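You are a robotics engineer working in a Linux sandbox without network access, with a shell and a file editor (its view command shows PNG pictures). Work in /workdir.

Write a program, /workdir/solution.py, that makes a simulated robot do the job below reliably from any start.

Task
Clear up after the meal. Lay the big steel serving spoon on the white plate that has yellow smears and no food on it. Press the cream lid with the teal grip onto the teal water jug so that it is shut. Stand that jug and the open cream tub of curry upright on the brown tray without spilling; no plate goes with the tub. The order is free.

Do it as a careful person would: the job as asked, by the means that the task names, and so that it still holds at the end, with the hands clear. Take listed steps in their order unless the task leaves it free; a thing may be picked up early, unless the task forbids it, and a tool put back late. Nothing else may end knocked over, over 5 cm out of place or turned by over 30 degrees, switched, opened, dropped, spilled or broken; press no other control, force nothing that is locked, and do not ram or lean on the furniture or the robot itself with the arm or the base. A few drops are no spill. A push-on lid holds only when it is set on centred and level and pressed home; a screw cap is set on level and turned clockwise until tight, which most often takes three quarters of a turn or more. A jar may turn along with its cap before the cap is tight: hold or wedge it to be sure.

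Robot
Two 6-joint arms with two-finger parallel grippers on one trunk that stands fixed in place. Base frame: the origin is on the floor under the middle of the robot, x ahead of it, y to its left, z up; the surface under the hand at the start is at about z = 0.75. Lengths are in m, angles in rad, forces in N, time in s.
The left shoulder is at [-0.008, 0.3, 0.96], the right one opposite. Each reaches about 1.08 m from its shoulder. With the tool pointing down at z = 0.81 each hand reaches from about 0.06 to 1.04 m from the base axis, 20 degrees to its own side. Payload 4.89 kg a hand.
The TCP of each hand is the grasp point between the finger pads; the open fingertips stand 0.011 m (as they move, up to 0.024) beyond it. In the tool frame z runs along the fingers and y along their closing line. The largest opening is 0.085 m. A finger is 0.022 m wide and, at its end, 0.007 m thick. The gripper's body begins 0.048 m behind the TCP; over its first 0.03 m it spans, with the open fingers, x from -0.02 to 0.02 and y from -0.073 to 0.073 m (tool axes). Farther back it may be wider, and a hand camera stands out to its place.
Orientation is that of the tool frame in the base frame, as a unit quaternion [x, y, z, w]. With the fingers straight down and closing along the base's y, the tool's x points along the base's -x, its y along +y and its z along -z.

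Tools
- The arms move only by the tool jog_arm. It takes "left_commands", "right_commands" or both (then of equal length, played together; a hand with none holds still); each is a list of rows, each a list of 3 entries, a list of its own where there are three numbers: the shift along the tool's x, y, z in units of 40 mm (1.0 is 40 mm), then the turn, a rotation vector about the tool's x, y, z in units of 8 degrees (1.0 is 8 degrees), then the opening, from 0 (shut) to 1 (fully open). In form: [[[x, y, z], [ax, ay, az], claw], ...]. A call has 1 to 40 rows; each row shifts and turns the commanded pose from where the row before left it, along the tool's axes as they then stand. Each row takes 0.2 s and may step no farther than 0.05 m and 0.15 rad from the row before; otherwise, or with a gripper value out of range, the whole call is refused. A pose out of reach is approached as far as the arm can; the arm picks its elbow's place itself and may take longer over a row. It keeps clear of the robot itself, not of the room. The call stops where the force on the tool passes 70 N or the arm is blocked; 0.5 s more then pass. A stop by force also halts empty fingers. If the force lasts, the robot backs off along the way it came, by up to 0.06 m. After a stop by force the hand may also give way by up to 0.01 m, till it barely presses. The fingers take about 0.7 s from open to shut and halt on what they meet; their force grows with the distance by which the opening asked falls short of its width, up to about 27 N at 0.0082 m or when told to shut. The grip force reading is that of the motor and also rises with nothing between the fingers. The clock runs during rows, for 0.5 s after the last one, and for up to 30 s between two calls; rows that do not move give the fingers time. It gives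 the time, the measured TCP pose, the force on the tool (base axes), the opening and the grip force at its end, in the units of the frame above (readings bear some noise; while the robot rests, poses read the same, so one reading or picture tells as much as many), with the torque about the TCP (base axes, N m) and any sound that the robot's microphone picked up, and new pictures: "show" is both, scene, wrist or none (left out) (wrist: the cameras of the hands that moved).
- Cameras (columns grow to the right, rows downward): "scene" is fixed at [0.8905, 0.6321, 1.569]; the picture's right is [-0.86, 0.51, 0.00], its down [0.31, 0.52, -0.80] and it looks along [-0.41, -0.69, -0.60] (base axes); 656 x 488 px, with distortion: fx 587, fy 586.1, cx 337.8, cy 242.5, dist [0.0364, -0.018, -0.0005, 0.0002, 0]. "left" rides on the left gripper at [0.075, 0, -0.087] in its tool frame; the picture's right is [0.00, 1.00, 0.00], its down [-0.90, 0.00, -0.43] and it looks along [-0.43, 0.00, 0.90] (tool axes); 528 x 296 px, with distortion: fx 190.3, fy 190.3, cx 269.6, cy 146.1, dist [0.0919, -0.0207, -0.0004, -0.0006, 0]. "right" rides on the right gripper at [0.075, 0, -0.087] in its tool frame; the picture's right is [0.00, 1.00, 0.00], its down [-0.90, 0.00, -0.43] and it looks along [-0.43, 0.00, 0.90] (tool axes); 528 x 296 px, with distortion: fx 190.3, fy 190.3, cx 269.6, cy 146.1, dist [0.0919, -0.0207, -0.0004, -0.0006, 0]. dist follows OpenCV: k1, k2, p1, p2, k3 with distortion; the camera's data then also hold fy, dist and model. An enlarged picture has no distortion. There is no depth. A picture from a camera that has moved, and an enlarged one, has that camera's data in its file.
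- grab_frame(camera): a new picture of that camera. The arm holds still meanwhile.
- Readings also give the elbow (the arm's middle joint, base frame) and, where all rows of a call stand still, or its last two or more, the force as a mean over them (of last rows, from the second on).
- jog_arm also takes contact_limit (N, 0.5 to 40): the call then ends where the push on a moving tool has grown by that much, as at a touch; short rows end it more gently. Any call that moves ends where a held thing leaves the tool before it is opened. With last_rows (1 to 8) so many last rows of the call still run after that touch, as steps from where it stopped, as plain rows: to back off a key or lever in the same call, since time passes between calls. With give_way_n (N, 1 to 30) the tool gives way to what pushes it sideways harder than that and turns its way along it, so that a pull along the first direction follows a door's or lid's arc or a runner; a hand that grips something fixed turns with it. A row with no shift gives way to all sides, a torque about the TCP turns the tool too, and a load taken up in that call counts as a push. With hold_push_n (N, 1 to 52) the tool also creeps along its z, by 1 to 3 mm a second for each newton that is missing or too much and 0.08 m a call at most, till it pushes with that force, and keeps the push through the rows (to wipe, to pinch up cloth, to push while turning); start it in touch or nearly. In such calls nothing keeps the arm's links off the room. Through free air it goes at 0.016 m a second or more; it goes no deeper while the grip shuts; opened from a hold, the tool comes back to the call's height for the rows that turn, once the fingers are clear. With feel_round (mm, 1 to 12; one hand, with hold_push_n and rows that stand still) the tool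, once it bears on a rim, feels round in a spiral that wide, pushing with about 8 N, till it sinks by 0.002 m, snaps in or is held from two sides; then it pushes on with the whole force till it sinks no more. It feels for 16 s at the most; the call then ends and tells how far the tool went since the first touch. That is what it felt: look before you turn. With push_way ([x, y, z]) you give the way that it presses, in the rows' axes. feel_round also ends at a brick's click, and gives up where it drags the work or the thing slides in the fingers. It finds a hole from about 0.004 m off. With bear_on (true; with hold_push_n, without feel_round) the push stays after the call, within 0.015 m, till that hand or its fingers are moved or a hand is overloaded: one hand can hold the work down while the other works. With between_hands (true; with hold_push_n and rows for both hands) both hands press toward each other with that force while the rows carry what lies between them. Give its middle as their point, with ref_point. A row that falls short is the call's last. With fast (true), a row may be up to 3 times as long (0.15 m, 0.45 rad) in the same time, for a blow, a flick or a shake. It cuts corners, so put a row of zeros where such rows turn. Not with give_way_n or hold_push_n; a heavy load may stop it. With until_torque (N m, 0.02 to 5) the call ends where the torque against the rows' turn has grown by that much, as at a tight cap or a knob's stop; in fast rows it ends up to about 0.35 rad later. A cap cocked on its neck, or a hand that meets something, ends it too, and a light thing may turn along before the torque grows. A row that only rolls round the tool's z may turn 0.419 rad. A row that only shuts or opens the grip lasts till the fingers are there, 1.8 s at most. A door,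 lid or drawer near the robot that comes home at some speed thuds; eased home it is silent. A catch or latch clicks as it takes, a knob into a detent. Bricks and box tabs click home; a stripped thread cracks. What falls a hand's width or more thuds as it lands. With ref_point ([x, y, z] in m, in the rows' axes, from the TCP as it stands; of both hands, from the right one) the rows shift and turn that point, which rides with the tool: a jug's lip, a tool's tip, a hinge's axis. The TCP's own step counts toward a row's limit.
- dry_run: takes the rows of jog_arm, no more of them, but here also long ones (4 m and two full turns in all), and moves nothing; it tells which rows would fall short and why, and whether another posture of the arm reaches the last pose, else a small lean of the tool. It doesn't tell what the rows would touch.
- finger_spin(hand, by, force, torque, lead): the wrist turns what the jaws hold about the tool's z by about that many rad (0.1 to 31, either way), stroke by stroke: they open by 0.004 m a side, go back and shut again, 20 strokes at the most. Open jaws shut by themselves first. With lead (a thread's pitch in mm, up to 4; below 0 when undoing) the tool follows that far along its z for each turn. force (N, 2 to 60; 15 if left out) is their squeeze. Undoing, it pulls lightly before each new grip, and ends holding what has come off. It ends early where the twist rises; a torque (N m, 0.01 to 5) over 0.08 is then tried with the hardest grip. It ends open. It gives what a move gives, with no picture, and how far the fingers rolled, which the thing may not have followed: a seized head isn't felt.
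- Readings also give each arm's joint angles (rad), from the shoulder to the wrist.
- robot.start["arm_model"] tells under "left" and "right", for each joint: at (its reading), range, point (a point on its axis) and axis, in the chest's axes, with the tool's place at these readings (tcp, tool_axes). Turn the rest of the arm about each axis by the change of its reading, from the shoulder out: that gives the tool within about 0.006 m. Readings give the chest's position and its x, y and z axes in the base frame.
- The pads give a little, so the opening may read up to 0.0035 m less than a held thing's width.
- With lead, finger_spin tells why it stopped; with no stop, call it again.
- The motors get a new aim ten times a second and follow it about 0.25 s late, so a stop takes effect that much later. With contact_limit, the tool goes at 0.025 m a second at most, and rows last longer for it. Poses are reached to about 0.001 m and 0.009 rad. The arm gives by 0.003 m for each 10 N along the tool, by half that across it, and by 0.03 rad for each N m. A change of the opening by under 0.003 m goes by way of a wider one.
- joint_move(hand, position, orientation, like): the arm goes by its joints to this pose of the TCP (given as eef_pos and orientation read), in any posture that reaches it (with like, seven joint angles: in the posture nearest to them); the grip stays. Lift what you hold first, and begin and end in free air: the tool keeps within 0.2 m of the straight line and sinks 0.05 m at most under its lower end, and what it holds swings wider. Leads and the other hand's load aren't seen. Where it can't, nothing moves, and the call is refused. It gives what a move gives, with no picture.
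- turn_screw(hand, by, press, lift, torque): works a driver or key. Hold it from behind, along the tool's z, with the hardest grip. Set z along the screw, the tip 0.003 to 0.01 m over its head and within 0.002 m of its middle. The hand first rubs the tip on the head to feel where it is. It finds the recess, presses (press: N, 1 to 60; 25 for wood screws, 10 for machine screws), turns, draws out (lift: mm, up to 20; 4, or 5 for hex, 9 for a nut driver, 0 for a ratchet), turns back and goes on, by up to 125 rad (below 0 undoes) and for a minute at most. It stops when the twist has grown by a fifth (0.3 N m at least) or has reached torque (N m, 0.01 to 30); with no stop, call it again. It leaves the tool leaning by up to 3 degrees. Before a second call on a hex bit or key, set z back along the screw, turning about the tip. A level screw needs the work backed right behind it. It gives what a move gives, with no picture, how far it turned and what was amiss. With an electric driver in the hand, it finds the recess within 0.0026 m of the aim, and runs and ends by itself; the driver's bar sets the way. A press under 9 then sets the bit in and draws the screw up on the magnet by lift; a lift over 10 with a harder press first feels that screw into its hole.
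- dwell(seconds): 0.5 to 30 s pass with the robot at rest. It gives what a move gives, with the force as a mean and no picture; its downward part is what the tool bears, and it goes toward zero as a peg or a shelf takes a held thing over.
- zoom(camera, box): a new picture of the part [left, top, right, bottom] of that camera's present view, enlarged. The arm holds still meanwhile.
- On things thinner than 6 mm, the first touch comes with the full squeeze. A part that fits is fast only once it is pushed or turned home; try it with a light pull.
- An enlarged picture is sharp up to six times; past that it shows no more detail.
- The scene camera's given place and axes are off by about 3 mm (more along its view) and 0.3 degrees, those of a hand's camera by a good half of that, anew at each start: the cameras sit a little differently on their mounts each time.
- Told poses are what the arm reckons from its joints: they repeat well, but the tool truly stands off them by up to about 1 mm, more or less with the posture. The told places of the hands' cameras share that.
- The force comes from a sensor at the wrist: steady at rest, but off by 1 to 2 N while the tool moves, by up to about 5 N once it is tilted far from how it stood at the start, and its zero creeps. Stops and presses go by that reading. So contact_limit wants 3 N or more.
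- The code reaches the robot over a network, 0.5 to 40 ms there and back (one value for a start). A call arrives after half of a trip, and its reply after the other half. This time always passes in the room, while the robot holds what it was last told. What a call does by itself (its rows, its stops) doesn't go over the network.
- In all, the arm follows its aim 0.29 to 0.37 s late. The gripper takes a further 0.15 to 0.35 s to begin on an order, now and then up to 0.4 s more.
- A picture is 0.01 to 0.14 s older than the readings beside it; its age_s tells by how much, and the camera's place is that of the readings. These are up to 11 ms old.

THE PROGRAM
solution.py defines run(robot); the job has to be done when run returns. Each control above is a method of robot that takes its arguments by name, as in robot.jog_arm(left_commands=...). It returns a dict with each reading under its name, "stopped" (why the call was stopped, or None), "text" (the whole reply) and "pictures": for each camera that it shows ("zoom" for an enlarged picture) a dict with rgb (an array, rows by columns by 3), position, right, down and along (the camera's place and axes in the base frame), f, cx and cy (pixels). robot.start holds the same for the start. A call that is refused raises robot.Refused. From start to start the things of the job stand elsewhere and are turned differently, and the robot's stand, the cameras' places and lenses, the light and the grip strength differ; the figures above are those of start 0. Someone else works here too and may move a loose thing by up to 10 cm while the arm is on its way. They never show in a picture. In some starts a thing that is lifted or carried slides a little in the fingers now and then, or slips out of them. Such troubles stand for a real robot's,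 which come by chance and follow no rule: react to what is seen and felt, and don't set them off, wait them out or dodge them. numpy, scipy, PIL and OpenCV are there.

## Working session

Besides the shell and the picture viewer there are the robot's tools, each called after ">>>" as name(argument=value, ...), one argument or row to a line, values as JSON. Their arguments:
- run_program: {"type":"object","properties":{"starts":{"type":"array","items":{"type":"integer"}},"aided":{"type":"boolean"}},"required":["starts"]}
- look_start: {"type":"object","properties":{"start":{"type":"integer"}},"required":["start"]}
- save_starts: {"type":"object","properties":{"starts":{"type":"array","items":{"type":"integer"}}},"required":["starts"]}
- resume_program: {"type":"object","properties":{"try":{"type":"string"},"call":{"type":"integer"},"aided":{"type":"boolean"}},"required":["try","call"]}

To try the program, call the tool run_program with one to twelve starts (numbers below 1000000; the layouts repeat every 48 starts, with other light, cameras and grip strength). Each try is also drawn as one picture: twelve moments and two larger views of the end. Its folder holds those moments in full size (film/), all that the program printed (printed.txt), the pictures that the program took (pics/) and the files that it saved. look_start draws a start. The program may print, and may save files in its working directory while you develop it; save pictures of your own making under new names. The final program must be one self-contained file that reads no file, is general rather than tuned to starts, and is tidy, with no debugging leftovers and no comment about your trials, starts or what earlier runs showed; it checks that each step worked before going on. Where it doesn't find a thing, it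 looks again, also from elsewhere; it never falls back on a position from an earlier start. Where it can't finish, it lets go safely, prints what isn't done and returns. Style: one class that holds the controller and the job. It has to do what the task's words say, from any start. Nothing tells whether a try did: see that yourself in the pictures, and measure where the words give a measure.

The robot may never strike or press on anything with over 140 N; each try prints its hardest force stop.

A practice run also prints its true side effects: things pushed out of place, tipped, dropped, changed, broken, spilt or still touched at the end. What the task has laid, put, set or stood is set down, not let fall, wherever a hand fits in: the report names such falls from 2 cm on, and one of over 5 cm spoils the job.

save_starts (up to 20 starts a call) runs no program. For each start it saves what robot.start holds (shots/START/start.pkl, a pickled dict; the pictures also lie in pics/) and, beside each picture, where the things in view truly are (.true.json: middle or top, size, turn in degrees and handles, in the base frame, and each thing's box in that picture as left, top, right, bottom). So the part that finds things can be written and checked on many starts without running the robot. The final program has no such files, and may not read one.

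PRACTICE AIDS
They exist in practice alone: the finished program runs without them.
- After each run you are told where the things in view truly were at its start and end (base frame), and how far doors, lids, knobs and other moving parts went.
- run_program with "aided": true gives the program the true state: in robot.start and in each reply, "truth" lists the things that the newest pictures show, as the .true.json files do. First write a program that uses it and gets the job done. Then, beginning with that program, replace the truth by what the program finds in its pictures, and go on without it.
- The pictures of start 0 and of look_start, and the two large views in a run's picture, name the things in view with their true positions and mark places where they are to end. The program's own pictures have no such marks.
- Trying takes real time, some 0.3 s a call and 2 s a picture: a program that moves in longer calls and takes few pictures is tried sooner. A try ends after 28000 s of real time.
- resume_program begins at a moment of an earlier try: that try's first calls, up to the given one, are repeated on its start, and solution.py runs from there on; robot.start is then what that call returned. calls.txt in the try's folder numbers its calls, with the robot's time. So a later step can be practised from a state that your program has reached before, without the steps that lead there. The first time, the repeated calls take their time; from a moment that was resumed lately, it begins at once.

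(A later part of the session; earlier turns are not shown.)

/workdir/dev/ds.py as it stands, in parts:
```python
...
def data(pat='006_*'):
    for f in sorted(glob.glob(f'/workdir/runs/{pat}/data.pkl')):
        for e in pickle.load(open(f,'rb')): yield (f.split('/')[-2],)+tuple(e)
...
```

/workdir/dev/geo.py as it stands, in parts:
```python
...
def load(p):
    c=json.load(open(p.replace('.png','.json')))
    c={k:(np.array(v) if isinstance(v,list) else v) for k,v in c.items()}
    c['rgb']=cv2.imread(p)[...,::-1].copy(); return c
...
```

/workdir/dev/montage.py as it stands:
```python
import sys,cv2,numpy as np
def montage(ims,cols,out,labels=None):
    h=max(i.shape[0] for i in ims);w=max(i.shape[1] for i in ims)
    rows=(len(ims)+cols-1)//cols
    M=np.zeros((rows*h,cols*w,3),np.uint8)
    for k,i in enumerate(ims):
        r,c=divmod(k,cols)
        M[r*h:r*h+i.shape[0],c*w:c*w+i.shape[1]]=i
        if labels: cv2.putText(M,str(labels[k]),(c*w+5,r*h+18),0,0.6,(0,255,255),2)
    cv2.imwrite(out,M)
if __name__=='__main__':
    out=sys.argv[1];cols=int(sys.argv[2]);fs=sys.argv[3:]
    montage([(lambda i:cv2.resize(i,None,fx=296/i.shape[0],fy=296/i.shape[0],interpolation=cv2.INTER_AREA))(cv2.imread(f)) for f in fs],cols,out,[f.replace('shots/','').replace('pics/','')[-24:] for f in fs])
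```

>>> run_program(
  starts=[2,4,5,6,8,9,11,12,13,14,15,16],
  aided=true,
)

```text
start 2: the program ran to its end; ended at 221 s after 150 calls; force stops 0; side effects: none; picture: runs/008_start2/film.png
truly, at the start (base frame, m): serving spoon middle [0.717, -0.107, 0.78], turned -125.0 degrees; curry plate middle [0.296, -0.167, 0.764], turned -50.0 degrees; water jug middle [0.46, -0.264, 0.859], turned 28.0 degrees; canteen tray middle [0.519, 0.223, 0.761], turned 178.0 degrees; food tub middle [0.749, -0.295, 0.788], turned -52.0 degrees; jug lid middle [0.551, -0.42, 0.997], turned 2.0 degrees; water jug middle [0.529, -0.421, 0.869], turned 2.0 degrees; yoghurt plate middle [0.296, -0.355, 0.764], turned -15.0 degrees; potato piece middle [0.726, -0.297, 0.777], turned -128.0 degrees; chicken scrap middle [0.651, -0.109, 0.767], turned -70.0 degrees; jug lid middle [0.47, -0.056, 0.764], turned -90.0 degrees; chicken scrap middle [0.63, -0.082, 0.765], turned -117.0 degrees; chicken bone middle [0.645, -0.089, 0.766], turned -142.0 degrees
truly, at the end (base frame, m): serving spoon middle [0.328, -0.195, 0.77], turned -41.0 degrees; curry plate middle [0.296, -0.167, 0.764], turned -50.0 degrees; water jug middle [0.619, 0.177, 0.863], turned 101.0 degrees; canteen tray middle [0.519, 0.223, 0.761], turned 178.0 degrees; food tub middle [0.415, 0.27, 0.787], turned -47.0 degrees; jug lid middle [0.551, -0.42, 0.997], turned 2.0 degrees
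Setback: the fingers did not get hold of the spoon.
Setback: the fingers did not get hold of the spoon.
All done.
t 221.0

start 4: the program ran to its end; ended at 179 s after 126 calls; force stops 0; side effects: none; picture: runs/008_start4/film.png
truly, at the start (base frame, m): serving spoon middle [0.717, -0.157, 0.78], turned -125.0 degrees; curry plate middle [0.296, -0.217, 0.764], turned -50.0 degrees; water jug middle [0.46, -0.314, 0.859], turned 28.0 degrees; canteen tray middle [0.472, 0.201, 0.761], turned -11.0 degrees; food tub middle [0.749, -0.345, 0.788], turned -52.0 degrees; jug lid middle [0.551, -0.47, 0.997], turned 2.0 degrees; water jug middle [0.529, -0.471, 0.869], turned 2.0 degrees; potato piece middle [0.727, -0.347, 0.777], turned -128.0 degrees; chicken piece middle [0.756, -0.366, 0.776], turned -28.0 degrees; chicken piece middle [0.758, -0.328, 0.777], turned -50.0 degrees; jug lid middle [0.47, -0.106, 0.764], turned -90.0 degrees; underplate middle [0.752, -0.341, 0.764], turned -70.0 degrees; toothpick holder middle [0.279, -0.061, 0.764], turned -46.0 degrees; chicken scrap middle [0.63, -0.132, 0.765], turned -117.0 degrees; chicken bone middle [0.645, -0.139, 0.766], turned -142.0 degrees; tub lid middle [0.825, -0.55, 0.754], turned -82.0 degrees
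truly, at the end (base frame, m): serving spoon middle [0.327, -0.244, 0.77], turned -44.0 degrees; curry plate middle [0.296, -0.217, 0.764], turned -50.0 degrees; water jug middle [0.362, 0.181, 0.863], turned 51.0 degrees; canteen tray middle [0.472, 0.201, 0.761], turned -11.0 degrees; food tub middle [0.57, 0.185, 0.787], turned -56.0 degrees; jug lid middle [0.551, -0.47, 0.997], turned 2.0 degrees
All done.
t 179.0

start 5: the program ran to its end; ended at 597 s after 376 calls; force stops 0; side effects: none; picture: runs/008_start5/film.png
truly, at the start (base frame, m): serving spoon middle [0.717, -0.057, 0.78], turned -125.0 degrees; curry plate middle [0.296, -0.117, 0.764], turned -50.0 degrees; water jug middle [0.46, -0.214, 0.859], turned 28.0 degrees; canteen tray middle [0.498, 0.342, 0.761], turned -179.0 degrees; food tub middle [0.749, -0.245, 0.788], turned -52.0 degrees; jug lid middle [0.551, -0.37, 0.997], turned 2.0 degrees; water jug middle [0.529, -0.371, 0.869], turned 2.0 degrees; potato piece middle [0.726, -0.247, 0.777], turned -128.0 degrees; yoghurt plate middle [0.296, -0.305, 0.764], turned -15.0 degrees; chicken scrap middle [0.651, -0.059, 0.767], turned -70.0 degrees; jug lid middle [0.47, -0.006, 0.764], turned -90.0 degrees; chicken piece middle [0.756, -0.266, 0.776], turned -28.0 degrees; chicken piece middle [0.758, -0.228, 0.777], turned -50.0 degrees; chicken scrap middle [0.63, -0.032, 0.765], turned -117.0 degrees; chicken bone middle [0.645, -0.039, 0.766], turned -142.0 degrees; underplate middle [0.752, -0.241, 0.764], turned -70.0 degrees
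truly, at the end (base frame, m): serving spoon middle [0.328, -0.145, 0.77], turned -41.0 degrees; curry plate middle [0.296, -0.117, 0.764], turned -50.0 degrees; water jug middle [0.597, 0.3, 0.863], turned 49.0 degrees; canteen tray middle [0.498, 0.342, 0.761], turned -179.0 degrees; food tub middle [0.398, 0.335, 0.787], turned -44.0 degrees; jug lid middle [0.551, -0.37, 0.997], turned 2.0 degrees
Setback: the lid did not snap home.
Setback: the jug has been moved.
Setback: the lid slipped out of the fingers.
Setback: the spoon slipped out of the fingers.
Setback: the fingers met something over the spoon.
Setback: the spoon is not seen clearly.
All done.
t 597.1

start 6: the program ran to its end; ended at 192 s after 126 calls; force stops 0; side effects: none; picture: runs/008_start6/film.png
truly, at the start (base frame, m): serving spoon middle [0.717, -0.157, 0.78], turned -125.0 degrees; curry plate middle [0.296, -0.217, 0.764], turned -50.0 degrees; water jug middle [0.46, -0.314, 0.859], turned 28.0 degrees; canteen tray middle [0.602, 0.172, 0.761], turned -177.0 degrees; food tub middle [0.749, -0.345, 0.788], turned -52.0 degrees; jug lid middle [0.551, -0.47, 0.997], turned 2.0 degrees; water jug middle [0.529, -0.471, 0.869], turned 2.0 degrees; jug lid middle [0.47, -0.106, 0.764], turned -90.0 degrees; toothpick holder middle [0.279, -0.061, 0.764], turned -46.0 degrees; chicken scrap middle [0.63, -0.132, 0.765], turned -117.0 degrees
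truly, at the end (base frame, m): serving spoon middle [0.324, -0.246, 0.77], turned -48.0 degrees; curry plate middle [0.296, -0.217, 0.764], turned -50.0 degrees; water jug middle [0.708, 0.134, 0.863], turned 120.0 degrees; canteen tray middle [0.602, 0.172, 0.761], turned -177.0 degrees; food tub middle [0.497, 0.205, 0.787], turned -57.0 degrees; jug lid middle [0.551, -0.47, 0.997], turned 2.0 degrees
All done.
t 191.7

start 8: the program ran to its end; ended at 204 s after 132 calls; force stops 0; side effects: none; picture: runs/008_start8/film.png
truly, at the start (base frame, m): serving spoon middle [0.717, -0.107, 0.78], turned -125.0 degrees; curry plate middle [0.296, -0.167, 0.764], turned -50.0 degrees; water jug middle [0.46, -0.264, 0.859], turned 28.0 degrees; canteen tray middle [0.552, 0.254, 0.761], turned 174.0 degrees; food tub middle [0.749, -0.295, 0.788], turned -52.0 degrees; jug lid middle [0.551, -0.42, 0.997], turned 2.0 degrees; water jug middle [0.529, -0.421, 0.869], turned 2.0 degrees; jug lid middle [0.47, -0.056, 0.764], turned -90.0 degrees
truly, at the end (base frame, m): serving spoon middle [0.322, -0.197, 0.77], turned -50.0 degrees; curry plate middle [0.296, -0.167, 0.764], turned -50.0 degrees; water jug middle [0.445, 0.225, 0.863], turned 66.0 degrees; canteen tray middle [0.552, 0.254, 0.761], turned 174.0 degrees; food tub middle [0.658, 0.277, 0.787], turned -36.0 degrees; jug lid middle [0.551, -0.42, 0.997], turned 2.0 degrees
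All done.
t 204.2

start 9: the program ran to its end; ended at 198 s after 120 calls; force stops 0; side effects: none; picture: runs/008_start9/film.png
truly, at the start (base frame, m): serving spoon middle [0.717, -0.107, 0.78], turned -125.0 degrees; curry plate middle [0.296, -0.167, 0.764], turned -50.0 degrees; water jug middle [0.46, -0.264, 0.859], turned 28.0 degrees; canteen tray middle [0.518, 0.27, 0.761], turned -170.0 degrees; food tub middle [0.749, -0.295, 0.788], turned -52.0 degrees; jug lid middle [0.551, -0.42, 0.997], turned 2.0 degrees; water jug middle [0.529, -0.421, 0.869], turned 2.0 degrees; jug lid middle [0.47, -0.056, 0.764], turned -90.0 degrees; yoghurt plate middle [0.296, -0.355, 0.764], turned -15.0 degrees; potato piece middle [0.726, -0.297, 0.777], turned -128.0 degrees; chicken scrap middle [0.651, -0.109, 0.767], turned -70.0 degrees; chicken scrap middle [0.63, -0.082, 0.765], turned -117.0 degrees; chicken bone middle [0.645, -0.089, 0.766], turned -142.0 degrees; toothpick holder middle [0.279, -0.011, 0.764], turned -46.0 degrees; chicken scrap middle [0.672, -0.095, 0.765], turned -105.0 degrees; bread plate middle [0.675, -0.105, 0.764], turned -80.0 degrees
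truly, at the end (base frame, m): serving spoon middle [0.326, -0.195, 0.77], turned -46.0 degrees; curry plate middle [0.296, -0.167, 0.764], turned -50.0 degrees; water jug middle [0.62, 0.247, 0.863], turned 72.0 degrees; canteen tray middle [0.518, 0.27, 0.761], turned -170.0 degrees; food tub middle [0.418, 0.258, 0.787], turned -50.0 degrees; jug lid middle [0.551, -0.42, 0.997], turned 2.0 degrees
All done.
t 197.6

start 11: the program ran to its end; ended at 186 s after 119 calls; force stops 0; side effects: none; picture: runs/008_start11/film.png
truly, at the start (base frame, m): serving spoon middle [0.717, -0.107, 0.78], turned -125.0 degrees; curry plate middle [0.296, -0.167, 0.764], turned -50.0 degrees; water jug middle [0.46, -0.264, 0.859], turned 28.0 degrees; canteen tray middle [0.516, 0.29, 0.761], turned 7.0 degrees; food tub middle [0.749, -0.295, 0.788], turned -52.0 degrees; jug lid middle [0.551, -0.42, 0.997], turned 2.0 degrees; water jug middle [0.529, -0.421, 0.869], turned 2.0 degrees; potato piece middle [0.726, -0.297, 0.777], turned -128.0 degrees; chicken piece middle [0.756, -0.316, 0.776], turned -28.0 degrees; chicken piece middle [0.758, -0.278, 0.777], turned -50.0 degrees; underplate middle [0.752, -0.291, 0.764], turned -70.0 degrees; chicken scrap middle [0.651, -0.109, 0.767], turned -70.0 degrees
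truly, at the end (base frame, m): serving spoon middle [0.327, -0.193, 0.77], turned -43.0 degrees; curry plate middle [0.296, -0.167, 0.764], turned -50.0 degrees; water jug middle [0.615, 0.264, 0.863], turned 40.0 degrees; canteen tray middle [0.516, 0.29, 0.761], turned 7.0 degrees; food tub middle [0.413, 0.316, 0.787], turned -53.0 degrees; jug lid middle [0.551, -0.42, 0.997], turned 2.0 degrees
All done.
t 185.6

start 12: the program ran to its end; ended at 192 s after 118 calls; force stops 0; side effects: none; picture: runs/008_start12/film.png
truly, at the start (base frame, m): serving spoon middle [0.717, -0.057, 0.78], turned -125.0 degrees; curry plate middle [0.296, -0.117, 0.764], turned -50.0 degrees; water jug middle [0.46, -0.214, 0.859], turned 28.0 degrees; canteen tray middle [0.528, 0.301, 0.761], turned 1.0 degrees; food tub middle [0.749, -0.245, 0.788], turned -52.0 degrees; jug lid middle [0.551, -0.37, 0.997], turned 2.0 degrees; water jug middle [0.529, -0.371, 0.869], turned 2.0 degrees; potato piece middle [0.726, -0.247, 0.777], turned -128.0 degrees; chicken piece middle [0.756, -0.266, 0.776], turned -28.0 degrees; chicken piece middle [0.758, -0.228, 0.777], turned -50.0 degrees; underplate middle [0.752, -0.241, 0.764], turned -70.0 degrees
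truly, at the end (base frame, m): serving spoon middle [0.327, -0.145, 0.77], turned -45.0 degrees; curry plate middle [0.296, -0.117, 0.764], turned -50.0 degrees; water jug middle [0.623, 0.262, 0.863], turned 59.0 degrees; canteen tray middle [0.528, 0.301, 0.761], turned 1.0 degrees; food tub middle [0.427, 0.306, 0.787], turned -45.0 degrees; jug lid middle [0.551, -0.37, 0.997], turned 2.0 degrees
All done.
t 192.2

start 13: the program ran to its end; ended at 190 s after 119 calls; force stops 0; side effects: none; picture: runs/008_start13/film.png
truly, at the start (base frame, m): serving spoon middle [0.767, -0.107, 0.78], turned -125.0 degrees; curry plate middle [0.346, -0.167, 0.764], turned -50.0 degrees; water jug middle [0.51, -0.264, 0.859], turned 28.0 degrees; canteen tray middle [0.632, 0.223, 0.761], turned 179.0 degrees; food tub middle [0.799, -0.295, 0.788], turned -52.0 degrees; jug lid middle [0.601, -0.42, 0.997], turned 2.0 degrees; water jug middle [0.579, -0.421, 0.869], turned 2.0 degrees
truly, at the end (base frame, m): serving spoon middle [0.379, -0.193, 0.77], turned -39.0 degrees; curry plate middle [0.346, -0.167, 0.764], turned -50.0 degrees; water jug middle [0.727, 0.179, 0.863], turned 43.0 degrees; canteen tray middle [0.632, 0.223, 0.761], turned 179.0 degrees; food tub middle [0.531, 0.229, 0.787], turned -46.0 degrees; jug lid middle [0.601, -0.42, 0.997], turned 2.0 degrees
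All done.
t 189.7

start 14: the program ran to its end; ended at 197 s after 127 calls; force stops 0; side effects: none; picture: runs/008_start14/film.png
truly, at the start (base frame, m): serving spoon middle [0.717, -0.157, 0.78], turned -125.0 degrees; curry plate middle [0.296, -0.217, 0.764], turned -50.0 degrees; water jug middle [0.46, -0.314, 0.859], turned 28.0 degrees; canteen tray middle [0.519, 0.216, 0.761], turned -164.0 degrees; food tub middle [0.749, -0.345, 0.788], turned -52.0 degrees; jug lid middle [0.551, -0.47, 0.997], turned 2.0 degrees; water jug middle [0.529, -0.471, 0.869], turned 2.0 degrees; potato piece middle [0.726, -0.347, 0.777], turned -128.0 degrees; chicken piece middle [0.756, -0.366, 0.776], turned -28.0 degrees; chicken piece middle [0.758, -0.328, 0.777], turned -50.0 degrees; underplate middle [0.752, -0.341, 0.764], turned -70.0 degrees; tub lid middle [0.825, -0.55, 0.754], turned -82.0 degrees; jug lid middle [0.47, -0.106, 0.764], turned -90.0 degrees
truly, at the end (base frame, m): serving spoon middle [0.327, -0.252, 0.77], turned -48.0 degrees; curry plate middle [0.296, -0.217, 0.764], turned -50.0 degrees; water jug middle [0.631, 0.203, 0.863], turned 120.0 degrees; canteen tray middle [0.519, 0.216, 0.761], turned -164.0 degrees; food tub middle [0.42, 0.192, 0.787], turned -44.0 degrees; jug lid middle [0.551, -0.47, 0.997], turned 2.0 degrees
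All done.
t 196.8

start 15: the program ran to its end; ended at 194 s after 124 calls; force stops 0; side effects: none; picture: runs/008_start15/film.png
truly, at the start (base frame, m): serving spoon middle [0.717, -0.057, 0.78], turned -125.0 degrees; curry plate middle [0.296, -0.117, 0.764], turned -50.0 degrees; water jug middle [0.46, -0.214, 0.859], turned 28.0 degrees; canteen tray middle [0.516, 0.278, 0.761], turned 180.0 degrees; food tub middle [0.749, -0.245, 0.788], turned -52.0 degrees; jug lid middle [0.551, -0.37, 0.997], turned 2.0 degrees; water jug middle [0.529, -0.371, 0.869], turned 2.0 degrees; potato piece middle [0.726, -0.247, 0.777], turned -128.0 degrees; jug lid middle [0.47, -0.006, 0.764], turned -90.0 degrees; chicken scrap middle [0.651, -0.059, 0.767], turned -70.0 degrees; chicken scrap middle [0.63, -0.032, 0.765], turned -117.0 degrees; chicken bone middle [0.645, -0.039, 0.766], turned -142.0 degrees; chicken piece middle [0.758, -0.228, 0.777], turned -50.0 degrees; chicken piece middle [0.756, -0.266, 0.776], turned -28.0 degrees; chicken scrap middle [0.672, -0.045, 0.765], turned -105.0 degrees; bread plate middle [0.675, -0.055, 0.764], turned -80.0 degrees
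truly, at the end (base frame, m): serving spoon middle [0.327, -0.144, 0.77], turned -45.0 degrees; curry plate middle [0.296, -0.117, 0.764], turned -50.0 degrees; water jug middle [0.614, 0.24, 0.863], turned 67.0 degrees; canteen tray middle [0.516, 0.278, 0.761], turned 180.0 degrees; food tub middle [0.411, 0.286, 0.787], turned -45.0 degrees; jug lid middle [0.551, -0.37, 0.997], turned 2.0 degrees
All done.
t 194.5

start 16: the program ran to its end; ended at 196 s after 124 calls; force stops 0; side effects: none; picture: runs/008_start16/film.png
truly, at the start (base frame, m): serving spoon middle [0.717, -0.157, 0.78], turned -125.0 degrees; curry plate middle [0.296, -0.217, 0.764], turned -50.0 degrees; water jug middle [0.46, -0.314, 0.859], turned 28.0 degrees; canteen tray middle [0.504, 0.197, 0.761], turned 178.0 degrees; food tub middle [0.749, -0.345, 0.788], turned -52.0 degrees; jug lid middle [0.551, -0.47, 0.997], turned 2.0 degrees; water jug middle [0.529, -0.471, 0.869], turned 2.0 degrees; potato piece middle [0.727, -0.347, 0.777], turned -128.0 degrees; jug lid middle [0.47, -0.106, 0.764], turned -90.0 degrees; chicken piece middle [0.756, -0.366, 0.776], turned -28.0 degrees; yoghurt plate middle [0.296, -0.405, 0.764], turned -15.0 degrees; chicken piece middle [0.758, -0.328, 0.777], turned -50.0 degrees; underplate middle [0.752, -0.341, 0.764], turned -70.0 degrees
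truly, at the end (base frame, m): serving spoon middle [0.324, -0.245, 0.77], turned -48.0 degrees; curry plate middle [0.296, -0.217, 0.764], turned -50.0 degrees; water jug middle [0.607, 0.149, 0.863], turned 116.0 degrees; canteen tray middle [0.504, 0.197, 0.761], turned 178.0 degrees; food tub middle [0.405, 0.239, 0.787], turned -48.0 degrees; jug lid middle [0.551, -0.47, 0.997], turned 2.0 degrees
All done.
t 195.6
```

```bash
cd /workdir && python3 dev/summ.py 008
```

```text
008_start11
   TAKE tub MOVED ('food tub', 0.136) [0.749, -0.295, 0.788] -52.0 -> [0.746, -0.292, 0.788] -51.0 0
   CARRY jug MOVED ('tumbler', 0.08) [0.53, 0.645, 0.796] -90.0 -> [0.835, 0.5, 0.796] -90.0 0
   CARRY jug MOVED ('tumbler', 0.08) [0.835, 0.5, 0.796] -90.0 -> [0.53, 0.645, 0.796] -90.0 0
   HAS_MOVED jug MOVED ('tumbler', 0.08) [0.53, 0.645, 0.796] -90.0 -> [0.835, 0.5, 0.796] -90.0 0
   HAS_MOVED jug MOVED ('tumbler', 0.08) [0.835, 0.5, 0.796] -90.0 -> [0.53, 0.645, 0.796] -90.0 0
   HAS_MOVED jug MOVED ('tumbler', 0.08) [0.53, 0.645, 0.796] -90.0 -> [0.835, 0.5, 0.796] -90.0 0
   HAS_MOVED jug MOVED ('tumbler', 0.08) [0.835, 0.5, 0.796] -90.0 -> [0.53, 0.645, 0.796] -90.0 0
   HAS_MOVED jug MOVED ('tumbler', 0.08) [0.53, 0.645, 0.796] -90.0 -> [0.835, 0.5, 0.796] -90.0 0
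   HAS_MOVED jug MOVED ('tumbler', 0.08) [0.835, 0.5, 0.796] -90.0 -> [0.53, 0.645, 0.796] -90.0 0
   HAS_MOVED jug MOVED ('tumbler', 0.08) [0.53, 0.645, 0.796] -90.0 -> [0.835, 0.5, 0.796] -90.0 0
   HAS_MOVED jug MOVED ('tumbler', 0.08) [0.835, 0.5, 0.796] -90.0 -> [0.53, 0.645, 0.796] -90.0 0
   HAS_MOVED jug MOVED ('tumbler', 0.08) [0.53, 0.645, 0.796] -90.0 -> [0.835, 0.5, 0.796] -90.0 0
   HAS_MOVED jug MOVED ('tumbler', 0.08) [0.835, 0.5, 0.796] -90.0 -> [0.53, 0.645, 0.796] -90.0 0
   LOWER jug MOVED ('tumbler', 0.08) [0.53, 0.645, 0.796] -90.0 -> [0.835, 0.5, 0.796] -90.0 0
008_start12
   RELEASE spoon MOVED ('serving spoon', 0.208) [0.323, -0.142, 0.772] -44.0 -> [0.327, -0.145, 0.77] -45.0 6
008_start13
   CARRY jug MOVED ('serving spoon', 0.208) [0.767, -0.107, 0.78] -125.0 -> [0.789, -0.113, 0.779] -144.0 3
   CARRY jug MOVED ('chicken bone', 0.033) [0.695, -0.089, 0.766] -142.0 -> [0.722, -0.077, 0.766] -160.0 7
   DO lid MOVED ('bread plate', 0.185) [0.725, -0.105, 0.764] -80.0 -> [0.748, -0.101, 0.764] -98.0 0
   RELEASE spoon MOVED ('serving spoon', 0.208) [0.375, -0.19, 0.772] -39.0 -> [0.379, -0.193, 0.77] -39.0 6
008_start14
   TAKE tub MOVED ('food tub', 0.136) [0.749, -0.345, 0.788] -52.0 -> [0.746, -0.342, 0.788] -51.0 0
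008_start15
   TAKE tub MOVED ('food tub', 0.136) [0.749, -0.245, 0.788] -52.0 -> [0.746, -0.242, 0.788] -51.0 0
008_start16
   TAKE jug MOVED ('water jug', 0.229) [0.46, -0.314, 0.859] 28.0 -> [0.46, -0.318, 0.859] 28.0 0
008_start2
   CARRY tub MOVED ('serving spoon', 0.208) [0.717, -0.107, 0.78] -125.0 -> [0.716, -0.081, 0.769] -134.0 9
   SETBACK the fingers did not get hold of the spoon
   SETBACK the fingers did not get hold of the spoon
   RELEASE spoon MOVED ('serving spoon', 0.208) [0.719, -0.079, 0.769] -134.0 -> [0.712, -0.072, 0.769] -126.0 9
008_start5
   CARRY jug MOVED ('tumbler', 0.08) [0.53, 0.695, 0.796] -90.0 -> [0.835, 0.55, 0.796] -90.0 0
   CARRY jug MOVED ('tumbler', 0.08) [0.835, 0.55, 0.796] -90.0 -> [0.53, 0.695, 0.796] -90.0 0
   CARRY jug MOVED ('tumbler', 0.08) [0.53, 0.695, 0.796] -90.0 -> [0.835, 0.55, 0.796] -90.0 0
   HAS_MOVED jug MOVED ('tumbler', 0.08) [0.835, 0.55, 0.796] -90.0 -> [0.53, 0.695, 0.796] -90.0 0
   HAS_MOVED jug MOVED ('tumbler', 0.08) [0.53, 0.695, 0.796] -90.0 -> [0.835, 0.55, 0.796] -90.0 0
   HAS_MOVED jug MOVED ('tumbler', 0.08) [0.835, 0.55, 0.796] -90.0 -> [0.53, 0.695, 0.796] -90.0 0
   HAS_MOVED jug MOVED ('tumbler', 0.08) [0.53, 0.695, 0.796] -90.0 -> [0.835, 0.55, 0.796] -90.0 0
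   HAS_MOVED jug MOVED ('tumbler', 0.08) [0.835, 0.55, 0.796] -90.0 -> [0.53, 0.695, 0.796] -90.0 0
   HAS_MOVED jug MOVED ('tumbler', 0.08) [0.53, 0.695, 0.796] -90.0 -> [0.835, 0.55, 0.796] -90.0 0
   HAS_MOVED jug MOVED ('tumbler', 0.08) [0.835, 0.55, 0.796] -90.0 -> [0.53, 0.695, 0.796] -90.0 0
   HAS_MOVED jug MOVED ('tumbler', 0.08) [0.53, 0.695, 0.796] -90.0 -> [0.835, 0.55, 0.796] -90.0 0
   HAS_MOVED jug MOVED ('tumbler', 0.08) [0.835, 0.55, 0.796] -90.0 -> [0.53, 0.695, 0.796] -90.0 0
   HAS_MOVED jug MOVED ('tumbler', 0.08) [0.53, 0.695, 0.796] -90.0 -> [0.835, 0.55, 0.796] -90.0 0
   HAS_MOVED jug MOVED ('tumbler', 0.08) [0.835, 0.55, 0.796] -90.0 -> [0.53, 0.695, 0.796] -90.0 0
008_start8
   CARRY tub MOVED ('tumbler', 0.08) [0.835, 0.5, 0.796] -90.0 -> [0.53, 0.645, 0.796] -90.0 0
   CARRY tub MOVED ('tumbler', 0.08) [0.53, 0.645, 0.796] -90.0 -> [0.835, 0.5, 0.796] -90.0 0
   CARRY tub MOVED ('tumbler', 0.08) [0.835, 0.5, 0.796] -90.0 -> [0.53, 0.645, 0.796] -90.0 0
   HAS_MOVED tub MOVED ('tumbler', 0.08) [0.53, 0.645, 0.796] -90.0 -> [0.835, 0.5, 0.796] -90.0 0
   HAS_MOVED tub MOVED ('tumbler', 0.08) [0.835, 0.5, 0.796] -90.0 -> [0.53, 0.645, 0.796] -90.0 0
   HAS_MOVED tub MOVED ('tumbler', 0.08) [0.53, 0.645, 0.796] -90.0 -> [0.835, 0.5, 0.796] -90.0 0
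   HAS_MOVED tub MOVED ('tumbler', 0.08) [0.835, 0.5, 0.796] -90.0 -> [0.53, 0.645, 0.796] -90.0 0
   HAS_MOVED tub MOVED ('tumbler', 0.08) [0.53, 0.645, 0.796] -90.0 -> [0.835, 0.5, 0.796] -90.0 0
   HAS_MOVED tub MOVED ('tumbler', 0.08) [0.835, 0.5, 0.796] -90.0 -> [0.53, 0.645, 0.796] -90.0 0
   HAS_MOVED tub MOVED ('tumbler', 0.08) [0.53, 0.645, 0.796] -90.0 -> [0.835, 0.5, 0.796] -90.0 0
   HAS_MOVED tub MOVED ('tumbler', 0.08) [0.835, 0.5, 0.796] -90.0 -> [0.53, 0.645, 0.796] -90.0 0
   HAS_MOVED tub MOVED ('tumbler', 0.08) [0.53, 0.645, 0.796] -90.0 -> [0.835, 0.5, 0.796] -90.0 0
   HAS_MOVED tub MOVED ('tumbler', 0.08) [0.835, 0.5, 0.796] -90.0 -> [0.53, 0.645, 0.796] -90.0 0
   LOWER tub MOVED ('tumbler', 0.08) [0.53, 0.645, 0.796] -90.0 -> [0.835, 0.5, 0.796] -90.0 0
008_start9
   TAKE tub MOVED ('food tub', 0.136) [0.749, -0.295, 0.788] -52.0 -> [0.746, -0.292, 0.788] -51.0 0
('jug', 'DO') 28 low [0.72 0.77 0.8  0.86] med 0.9 false [] err [1.7 3.9 4.4 8.9]
('jug', 'HAS_MOVED') 9 low [0.17 0.32 0.47 0.63] med 0.66 false [0.46 0.83] err [ 8.8 15.5  2.   6. ]
('jug', 'RELEASE') 12 low [0.84 0.86 0.88 0.9 ] med 0.92 false [] err [1.5 1.3 3.4 1.5]
('jug', 'SEARCH') 12 low [0.89 0.9  0.91 0.91] med 0.92 false [] err [2.5 1.3 2.  1. ]
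('lid', 'DO') 15 low [0.75 0.8  0.89 0.89] med 0.91 false [] err [1.5 1.8 1.1 0.7]
('lid', 'RELEASE') 12 low [0.81 0.86 0.87 0.88] med 0.89 false [] err [1.5 1.7 2.4 1. ]
('lid', 'REVIEW') 11 low [0.71 0.77 0.84 0.86] med 0.89 false [0.33 0.38] err [2.  4.5 1.  0.8]
('lid', 'SEARCH') 12 low [0.99 0.99 0.99 0.99] med 0.99 false [] err [  2.3    3.     0.77 269.96]
('other jug', 'SEARCH') 12 low [0.86 0.91 0.91 0.95] med 0.97 false [] err [3.4 4.8 0.  0. ]
('plate', 'HAS_MOVED') 23 low [0.47 0.48 0.48 0.49] med 0.62 false [0.34 0.34] err [3.1 6.8 0.4 0. ]
('plate', 'REVIEW') 12 low [0.84 0.87 0.87 0.88] med 0.89 false [] err [4.4 2.  0.  0. ]
('plate', 'SEARCH') 12 low [0.88 0.89 0.89 0.91] med 0.94 false [0.78] err [3.5 2.  0.  0. ]
('spoon', 'DO') 36 low [0.46 0.47 0.47 0.5 ] med 0.65 false [0.53 0.55] err [ 1.9  8.7 21.   1.7]
('spoon', 'RELEASE') 12 low [0.66 0.68 0.69 0.71] med 0.72 false [] err [6.1 4.5 9.6 1.1]
('spoon', 'REVIEW') 12 low [0.68 0.69 0.69 0.72] med 0.76 false [] err [ 5.   3.7 17.   2.5]
('spoon', 'SEARCH') 13 low [0.48 0.69 0.69 0.71] med 0.79 false [0.56 0.56] err [2.3 3.2 1.  0.9]
('tray', 'HAS_MOVED') 37 low [0.3  0.34 0.37 0.38] med 0.64 false [0.44 0.44] err [5.8 8.6 0.  0.8]
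('tray', 'REVIEW') 14 low [0.52 0.54 0.6  0.63] med 0.67 false [0.48 0.48] err [4.2 6.7 0.  0.6]
('tray', 'SEARCH') 12 low [0.78 0.84 0.85 0.85] med 0.88 false [] err [2.8 6.1 0.  0.5]
('tub', 'DO') 12 low [0.93 0.93 0.94 0.94] med 0.95 false [] err [0.8 1.2 0.8 0.8]
('tub', 'RELEASE') 12 low [0.95 0.96 0.97 0.97] med 0.98 false [] err [1.6 1.3 2.  0.6]
('tub', 'REVIEW') 12 low [0.97 0.98 0.98 0.99] med 1.0 false [] err [2.7 3.8 0.  0.8]
('tub', 'SEARCH') 30 low [0.34 0.36 0.45 0.46] med 0.68 false [0.42 0.47] err [4.2 3.1 1.  0.8]
('tub', 'take') 12 [0.84 0.85 0.86 0.87] [0.88 0.71 1.91]
('jug', 'take') 12 [0.58 0.63 0.66 0.68] [1.09 1.09 3.72]
('lid', 'take') 15 [0.64 0.69 0.71 0.72] [1.11 1.84 1.91]
('lid', 'centre_lid') 13 [0.08 0.37 0.57 0.59] [10.94  9.38 24.36]
('spoon', 'take') 16 [0.51 0.56 0.58 0.59] [3.48 3.02 4.65]
{'cost tub': (0.7, 1.3), 'lower tub': (-0.8, 17.3), 'cost jug': (0.4, 0.6), 'lower jug': (-4.7, 25.4), 'cost lid': (2.0, 2.5), 'lower lid': (-9.2, 11.5), 'cost spoon': (0.1, 0.4), 'lower spoon': (2.8, 12.3)}
```

```bash
cd /workdir && f(){ grep -v "tumbler\|see tray\|HAS_MOVED\|has_moved" runs/008_start$1/log.txt | sed -n "/^DO $2/,/^RELEASE/p" | sed -n '/^TAKE/,$p' | cut -c1-150; }; echo 13; f 13 jug; echo 2; f 2 tub; for s in 2 4 5 6 8 9 11 12 13 14 15 16; do echo -n "$s: "; grep -- '-> lower' runs/008_start$s/log.txt | awk '{printf "%.0f ", $3*1000}'; echo; done
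```

```text
13
TAKE
  t=74.1 l n=4  [0.4817, -0.1943, 1.0108] [28.2, 0.1, -1.9] F [-0.2, -0.2, 0.5] M [0.02, -0.03, 0.03] w 0.0424 
    close jug 0.58 [ 1.011  0.238 -2.106] take
  t=77.4 l n=12 {'contact_limit': 4} [0.483, -0.1961, 0.9559] [28.5, -0.0, -2.1] F [0.0, 0.2, 0.2] M [-0.03, 0.02, 0.03] w 0.0424 
  t=78.9 l n=1  [0.4832, -0.1963, 0.9559] [28.6, -0.1, -1.9] F [1.0, -1.8, 0.2] M [0.14, 0.03, 0.03] w 0.0047 
  t=80.7 l n=5  [0.4829, -0.1957, 1.0007] [28.5, -0.1, -1.8] F [-0.3, 0.3, -7.3] M [0.32, 0.16, 0.01] w 0.0068 
     held [  0.833  21.611 -46.798  -0.487] tilt 10
CARRY
  t=86.2 l n=24  [0.6829, 0.2387, 1.0039] [43.7, 0.2, -2.1] F [-0.6, -0.4, -6.9] M [0.2, 0.18, -0.04] w 0.0065 
     MOVED ('serving spoon', 0.208) [0.767, -0.107, 0.78] -125.0 -> [0.789, -0.113, 0.779] -144.0 3
     held [ -4.85   19.399 -50.398  -0.692] tilt 10
     MOVED ('chicken bone', 0.033) [0.695, -0.089, 0.766] -142.0 -> [0.722, -0.077, 0.766] -160.0 7
     held [ -4.85   19.399 -50.398  -0.692] tilt 0
LOWER
  t=90.3 l n=24 {'contact_limit': 9} [0.6825, 0.2385, 0.9844] [43.7, -0.4, -2.5] F [-0.5, -0.4, -1.4] M [0.25, -0.05, 0.01] w 0.0047 stopped in row 11
     held [ -0.732   0.837 -26.008  -0.68 ] tilt 0
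  -> lower 0.02540000000000031
RELEASE
2
TAKE
  t=32.7 r n=4  [0.7979, -0.3575, 0.8669] [38.7, 0.1, 19.1] F [0.7, 0.2, -1.1] M [-0.05, 0.12, -0.03] w 0.0343 
    close tub 0.87 [-0.137  0.322  0.468] take
  t=35.7 r n=11 {'contact_limit': 4} [0.7865, -0.3428, 0.8162] [38.1, 0.1, 19.0] F [0.9, 0.5, -1.1] M [-0.07, 0.16, 0.03] w 0.0343 
  t=37.2 r n=1  [0.7865, -0.343, 0.816] [38.1, 0.1, 19.0] F [1.2, -0.2, -1.7] M [-0.03, 0.17, 0.02] w 0.0031 
  t=38.8 r n=5  [0.7863, -0.3426, 0.8615] [38.3, 0.1, 18.9] F [0.5, 0.6, -3.9] M [-0.24, 0.02, -0.01] w 0.0031 
     held [  1.252   0.946 -22.974  -0.266] tilt 2
CARRY
  t=46.9 r n=37  [0.4623, 0.2171, 0.8626] [42.5, -0.1, 19.1] F [0.6, 0.3, -4.2] M [-0.14, 0.02, -0.02] w 0.0031 
     MOVED ('serving spoon', 0.208) [0.717, -0.107, 0.78] -125.0 -> [0.716, -0.081, 0.769] -134.0 9
     held [  1.608   1.53  -22.436   0.484] tilt 2
  t=47.8 r n=1  [0.4609, 0.2175, 0.8614] [43.0, -0.1, 18.8] F [0.5, 0.1, -3.7] M [-0.14, -0.02, -0.01] w 0.0031 
LOWER
  t=52.6 r n=25 {'contact_limit': 4} [0.4618, 0.2172, 0.8323] [43.0, -0.1, 19.5] F [1.1, 0.9, -2.5] M [-0.2, 0.1, 0.04] w 0.0031 stopped in row 15 (ri
     held [  1.693   2.578 -19.842   0.048] tilt 0
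  -> lower 0.017300000000000315
RELEASE
2: 17 4 0 12 
4: -0 0 -1 4 
5: -0 1 -1 -9 12 1 12 
6: 7 7 1 3 
8: 4 8 9 6 
9: -0 -0 0 4 
11: 1 6 1 3 
12: -1 -5 1 4 
13: 5 25 7 4 
14: 5 4 1 6 
15: 9 4 9 4 
16: -0 -4 0 5 
```

```bash
cd /workdir && grep -v "tumbler\|r=0.13\|^PLAN" runs/008_start5/log.txt | sed -n "/^DO lid/,/^DO spoon/p" | sed 's/ M \[[^]]*\]//; s/stopped in row.*changed\?//' | cut -c1-135 | head -84
```

```text
DO lid
  t=102.9 l n=23  [0.6015, 0.3049, 1.1416] [52.5, 0.1, 0.2] F [-0.2, 0.2, -0.2] w 0.0851 
    see jug zoom 0.91T[-0.6,0.6,0.8,-0.2,0.0] 
  t=108.5 l n=21  [0.4712, 0.0081, 0.9306] [-86.7, 0.2, 0.2] F [-0.7, -0.3, 0.2] w 0.0851 
    see lid zoom 0.90T[-0.4,-0.1,-0.3,0.1,0.0] 
TAKE
  t=111.2 l n=4  [0.4699, 0.0102, 0.8359] [-85.6, 0.0, -0.2] F [-0.5, 0.1, 0.0] w 0.034 
    close lid 0.73 [-0.764 -0.37  -0.532] take
  t=114.3 l n=12 {'contact_limit': 4} [0.4701, 0.0103, 0.7801] [-85.6, 0.0, 0.0] F [-0.6, -0.1, 0.1] w 0.034 
  t=115.7 l n=1  [0.4701, 0.0103, 0.7801] [-85.7, -0.1, -0.1] F [-0.7, -0.4, -0.1] w 0.008 
  t=117.3 l n=5  [0.4695, 0.0102, 0.8266] [-85.5, 0.0, 0.0] F [-0.5, -0.1, -0.6] w 0.008 
     held [-0.061  0.506  1.4   -0.458] tilt 0
CARRY
  t=122.3 l n=22  [0.6015, 0.3046, 1.0377] [52.4, 0.1, 0.1] F [-0.6, 0.1, -0.1] w 0.008 
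     held [  0.635  -0.317 -10.699  -0.361] tilt 1
HAS_MOVED jug
    see jug zoom 0.20F[0.68,0.42] 
    see jug zoom 0.16F[0.61,0.33] 
    see jug zoom 0.23F[0.62,0.18] 
  -> has_moved False
    close lid 0.65 [-1.196 -0.763  2.618] centre_lid
  t=125.4 l n=2  [0.6011, 0.3065, 1.0246] [52.8, 0.1, 0.1] F [-0.3, -0.1, -0.5] w 0.008 
     held [ 1.032 -0.234 -2.516  0.177] tilt 1
LOWER
  t=128.5 l n=16 {'contact_limit': 4} [0.6011, 0.3063, 0.9986] [52.8, -0.8, -0.2] F [-1.4, -1.5, -2.4] w 0.008  heard: snap
     held [ 0.808 -0.028 -0.52   0.178] tilt 0
  -> lower -0.001258741872983582
PRESS_LID
  t=130.7 l n=8 {'hold_push_n': 30} [0.6014, 0.3064, 0.995] [52.8, -0.5, -0.3] F [-4.0, 0.6, 25.7] w 0.008 
  t=132.9 l n=8 {'hold_push_n': 45} [0.6019, 0.3065, 0.9887] [52.8, -0.5, -0.4] F [-6.4, 1.5, 45.9] w 0.008 
SETBACK the lid did not snap home
PUT_BACK
  t=134.7 l n=6  [0.6018, 0.3065, 1.0249] [52.8, -0.4, -0.3] F [-0.1, -0.4, -1.1] w 0.008  heard: pop
     held [-0.321 -0.183  9.189  0.178] tilt 0
  t=139.7 l n=22  [0.469, 0.009, 0.8351] [-85.7, -0.2, -0.2] F [-0.5, -0.2, -0.4] w 0.008 
     held [ 0.366 -0.103  8.985 -0.296] tilt 0
LOWER
  t=145.1 l n=25 {'contact_limit': 4} [0.4693, 0.0088, 0.7795] [-86.1, -0.1, 0.2] F [-0.5, -0.1, 0.5] w 0.008 
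     held [0.231 0.509 9.581 0.111] tilt 0
  -> lower -0.009239506971814748
RELEASE
  t=146.3 l n=1  [0.4693, 0.0087, 0.7794] [-86.1, 0.3, 0.0] F [-0.7, -0.1, 0.4] w 0.034 
  t=148.1 l n=6  [0.4691, 0.0088, 0.9299] [-86.1, 0.3, 0.0] F [-0.8, -0.1, -0.2] w 0.034 
  t=149.7 l n=1  [0.4691, 0.0088, 0.93] [-86.1, 0.3, 0.0] F [-0.3, -0.5, -0.3] w 0.0847 
DO lid
  t=154.5 l n=21  [0.5999, 0.3058, 1.1411] [52.8, 0.2, -0.2] F [-0.5, -0.4, 0.5] w 0.0847 
    see jug zoom 0.94T[-0.6,0.4,0.7,0.2,0.0] 
  t=160.2 l n=21  [0.4698, 0.01, 0.921] [-86.1, 0.1, 0.5] F [-0.2, -0.6, 0.9] w 0.0847 
    see lid zoom 0.90T[-1.1,0.0,-0.5,-0.0,0.0] 
TAKE
  t=163.2 l n=3  [0.4682, 0.0087, 0.8355] [-86.0, 0.0, -0.2] F [-0.7, -0.3, 0.4] w 0.0336 
    close lid 0.74 [-1.006 -0.06  -0.661] take
  t=166.3 l n=12 {'contact_limit': 4} [0.469, 0.0091, 0.7799] [-86.0, 0.1, -0.2] F [-0.1, -0.4, 0.2] w 0.0336 
  t=167.7 l n=1  [0.469, 0.0091, 0.7799] [-86.0, 0.1, -0.2] F [-0.4, 0.0, 0.1] w 0.008 
  t=169.3 l n=5  [0.4695, 0.009, 0.8256] [-86.0, 0.0, -0.2] F [-0.9, -0.1, -0.9] w 0.008 
     held [-0.263  0.558  1.401  0.028] tilt 0
CARRY
  t=174.3 l n=22  [0.5999, 0.3075, 1.0378] [53.3, -0.4, -0.2] F [-0.8, -0.4, -0.4] w 0.008 
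     held [-0.542 -0.734 -4.799 -0.334] tilt 0
  t=175.1 l n=1  [0.6016, 0.3059, 1.0376] [53.2, 0.2, 0.1] F [-0.4, 0.0, -0.7] w 0.008 
HAS_MOVED jug
    see jug zoom 0.35F[0.64,0.24] 
    see jug zoom 0.83F[0.61,0.33] 
  -> has_moved True
SETBACK the jug has been moved
PUT_BACK
  t=177.5 l n=1  [0.6015, 0.3059, 1.0375] [53.2, 0.2, 0.1] F [-0.7, -0.3, -0.8] w 0.008 
  t=182.5 l n=22  [0.4678, 0.0083, 0.8273] [-86.1, -0.5, -0.2] F [-0.5, -0.3, -0.8] w 0.008 
     held [ -0.207   0.281 -11.298   0.112] tilt 1
  t=183.3 l n=1  [0.4693, 0.0095, 0.827] [-86.1, 0.1, 0.1] F [-0.3, -0.7, -1.1] w 0.008 
LOWER
  t=187.0 l n=25 {'contact_limit': 4} [0.4694, 0.0096, 0.792] [-86.0, -0.0, 0.2] F [0.0, 0.0, 0.5] w 0.008 
     held [  0.338   0.501 -12.002   0.028] tilt 1
  -> lower 0.011519441301564681
RELEASE
  t=188.2 l n=1  [0.4694, 0.0096, 0.792] [-86.0, 0.5, -0.1] F [-0.2, -0.2, 0.0] w 0.034 
  t=190.0 l n=6  [0.4694, 0.0092, 0.9423] [-86.0, 0.4, 0.1] F [-0.5, -0.6, -1.0] w 0.034 
  t=191.6 l n=1  [0.4695, 0.0092, 0.9423] [-86.0, 0.4, -0.1] F [-0.3, -0.4, -0.2] w 0.0851 
DO lid
  t=196.6 l n=21  [0.6106, 0.3268, 1.1392] [53.1, 0.0, 0.0] F [-0.3, -0.6, -0.3] w 0.0851 
    see jug zoom 0.92T[-0.6,0.5,0.5,-0.1,0.0] 
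  t=198.3 l n=1  [0.6017, 0.3071, 1.1409] [53.1, -0.2, 0.1] F [-0.1, -0.6, 0.0] w 0.0851 
    see jug zoom 0.93T[-0.6,0.5,0.8,0.2,0.0] 
  t=204.0 l n=21  [0.4666, 0.009, 0.944] [-86.3, -0.3, 0.3] F [-0.9, -0.7, 0.0] w 0.0851 
```

```bash
cd /workdir && grep -v "tumbler\|r=0.13\|^PLAN" runs/008_start5/log.txt | sed -n "/t=204.0/,\$p" | sed 's/ M \[[^]]*\]//; s/stopped in row.*changed\?//; s/ F \[[^]]*\]//' | cut -c1-150 | grep -v "w 0.08\|w 0.03\|w 0.02[0-9]* $" | head -100
```

```text
    see lid zoom 0.94T[-1.0,-0.1,0.2,0.2,0.0] 
TAKE
    close lid 0.72 [-0.991 -0.591 -0.656] take
  t=212.2 l n=1  [0.4695, 0.0095, 0.7813] [-85.9, -0.1, 0.1] w 0.008 
  t=213.8 l n=5  [0.4694, 0.0099, 0.8271] [-85.8, -0.1, 0.1] w 0.0 
     held [ -0.241   3.254 -45.104   0.788] tilt 4
SETBACK the lid slipped out of the fingers
PUT_BACK
RELEASE
     MOVED ('jug lid', 0.182) [0.473, -0.006, 0.773] -89.0 -> [0.471, -0.007, 0.764] -89.0 0
DO lid
    see jug zoom 0.92T[-0.8,0.5,0.8,-0.3,0.0] 
    see lid zoom 0.93T[0.1,0.3,0.1,-0.4,0.0] 
TAKE
    close lid 0.74 [-0.041  0.082 -0.757] take
  t=236.6 l n=1  [0.4715, 0.009, 0.7808] [-85.4, 0.3, 0.0] w 0.008 
  t=238.2 l n=5  [0.4715, 0.0097, 0.8265] [-85.4, 0.3, 0.0] w 0.008 
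     held [-0.496  0.26   0.497  0.38 ] tilt 0
CARRY
  t=243.2 l n=22  [0.6008, 0.3081, 1.0364] [52.5, 0.2, -0.2] w 0.008 
     held [  0.087  -0.572 -12.402   0.536] tilt 1
  t=244.0 l n=1  [0.6014, 0.306, 1.037] [53.0, 0.2, -0.2] w 0.008 
HAS_MOVED jug
    see jug zoom 0.20F[0.68,0.44] 
    see jug zoom 0.24F[0.61,0.23] 
    see jug zoom 0.34F[0.55,0.35] 
  -> has_moved False
    close lid 0.63 [-0.619 -0.601  1.963] centre_lid
  t=246.7 l n=2  [0.601, 0.3073, 1.0274] [52.5, -0.1, 0.5] w 0.008 
     held [ 0.722 -0.923 -2.353  0.536] tilt 1
LOWER
  t=249.8 l n=17 {'contact_limit': 4} [0.6019, 0.3066, 1.0025] [52.5, -0.4, -0.2] w 0.008 
     held [ 1.195 -0.261 -1.462  0.537] tilt 0
  -> lower 0.0007026611456293352
PRESS_LID
  t=252.0 l n=8 {'hold_push_n': 30} [0.6022, 0.3064, 0.998] [52.7, -0.2, -0.4] w 0.008  heard: snap
RELEASE
    see lid zoom 0.89T[-1.5,0.6,1.8,-0.6,0.0] 
DO spoon
    see spoon zoom 0.83T[-0.3,-0.5,-3.6,0.5,-1.6] 
TAKE
    close spoon 0.68 [-0.458 -0.496 -3.888] take
  t=273.2 l n=1  [0.7229, -0.05, 0.7911] [-124.3, 1.5, 0.0] w 0.0097 
  t=274.8 l n=5  [0.7225, -0.0496, 0.8375] [-124.3, 1.5, 0.0] w 0.0097 
     held [ -1.233   0.451   3.733 359.307] tilt 2
CARRY
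  t=276.9 l n=12  [0.5082, -0.0951, 0.8361] [-81.0, -2.8, 0.4] w 0.0 stopped in row 8 (left hand): the held thing left the tool; 
     held [ -7.219  98.746 -48.045 315.957] tilt 6
     MOVED ('chicken bone', 0.033) [0.645, -0.039, 0.766] -143.0 -> [0.646, -0.052, 0.765] -176.0 5
SETBACK the spoon slipped out of the fingers
PUT_BACK
RELEASE
DO spoon
    see spoon zoom 0.46T[-3.4,-1.1,1.0,1.7,3.4] 
SEARCH ['spoon']
    see spoon r=0.6 0.69F[0.49,-0.63] 0.67F[0.49,-0.62] 0.66F[0.49,-0.65] 
    see spoon zoom 0.51F[0.47,-0.65] 
    see spoon zoom 0.48F[0.42,-0.7] 
    see spoon zoom 0.50F[0.47,-0.66] 
    see spoon zoom 0.48F[0.42,-0.7] 
    see spoon zoom 0.51F[0.42,-0.7] 
    see spoon r=0.6 0.48T[2.2,9.0,-21.0,-0.5,0.0] 0.47F[0.34,0.11] 0.47T[0.8,2.8,-8.0,-0.5,0.0] 
    see spoon zoom 0.64T[1.9,8.0,-21.0,-1.2,0.0] 
    see spoon zoom 0.24F[0.33,0.08] 
    see spoon zoom 0.20F[0.27,0.27] 
    see spoon zoom 0.33F[0.37,0.06] 
    see spoon zoom 0.27F[0.28,0.24] 
    see spoon zoom 0.63T[-0.0,0.2,-4.4,0.3,7.3] 
TAKE
    close spoon 0.58 [ 0.866 -0.47  -4.088] take
SETBACK the fingers met something over the spoon
PUT_BACK
RELEASE
DO spoon
    see spoon zoom 0.51T[-0.6,1.5,4.6,0.8,2.0] 
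SEARCH ['spoon']
    see spoon r=0.6 0.64F[0.48,-0.65] 0.63F[0.49,-0.62] 0.62F[0.43,-0.69] 
    see spoon zoom 0.50F[0.48,-0.65] 
    see spoon zoom 0.42F[0.41,-0.69] 
    see spoon zoom 0.40F[0.46,0.47] 
    see spoon zoom 0.52F[0.46,-0.67] 
    see spoon zoom 0.49F[0.42,-0.7] 
    see spoon zoom 0.41F[0.41,-0.54] 
    see spoon r=0.6 0.52T[-0.1,2.6,-8.0,-1.1,0.0] 0.50T[-2.4,-4.7,5.0,-1.2,0.0] 0.49T[1.5,10.0,-21.0,-0.7,0.0] 
    see spoon zoom 0.67T[0.9,8.6,-21.0,-1.5,0.0] 
    see spoon zoom 0.28F[0.75,-0.11] 
    see spoon zoom 0.28F[0.3,0.23] 
    see spoon zoom 0.23F[0.31,0.31] 
    see spoon zoom 0.21F[0.31,0.31] 
    see spoon zoom 0.25F[0.31,0.31] 
    see spoon zoom 0.57T[-0.3,0.9,-5.5,-0.0,7.7] 
SEARCH ['spoon']
    see spoon r=0.6 0.57F[0.49,-0.63] 0.57F[0.48,-0.64] 0.55F[0.48,-0.65] 
    see spoon zoom 0.51F[0.48,-0.63] 
    see spoon zoom 0.41F[0.41,-0.69] 
    see spoon zoom 0.47F[0.46,-0.67] 
    see spoon zoom 0.49F[0.42,-0.7] 
    see spoon r=0.6 0.51T[1.7,9.7,-21.0,-0.8,0.0] 0.51T[-0.3,2.8,-8.0,-0.9,0.0] 0.48T[-2.6,-5.1,5.0,-1.2,0.0] 
    see spoon zoom 0.67T[0.9,8.6,-21.0,-1.5,0.0] 
    see spoon zoom 0.41F[0.52,0.18] 
```

```bash
cd /workdir && python3 - <<'E'
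import sys,pickle; sys.path.insert(0,'dev')
from montage import montage
import numpy as np
ims=[];lab=[]
for r in('008_start5','008_start2'):
    D=pickle.load(open(f'runs/{r}/data.pkl','rb'))
    for i,(n,p,near,rad,most,t) in enumerate(D):
        if n=='spoon' and rad==.03 and np.linalg.norm(p['position']-near[:3])<.35 and np.hypot(*(near-t)[:2])<.03: ims.append(p['rgb'][...,::-1]); lab.append(f'{r[-1]} {i} {np.round(t[:4],3)}')
print(len(ims)); montage(ims[:12],3,'view/a.png',lab[:12])
E
```

```text
15
```

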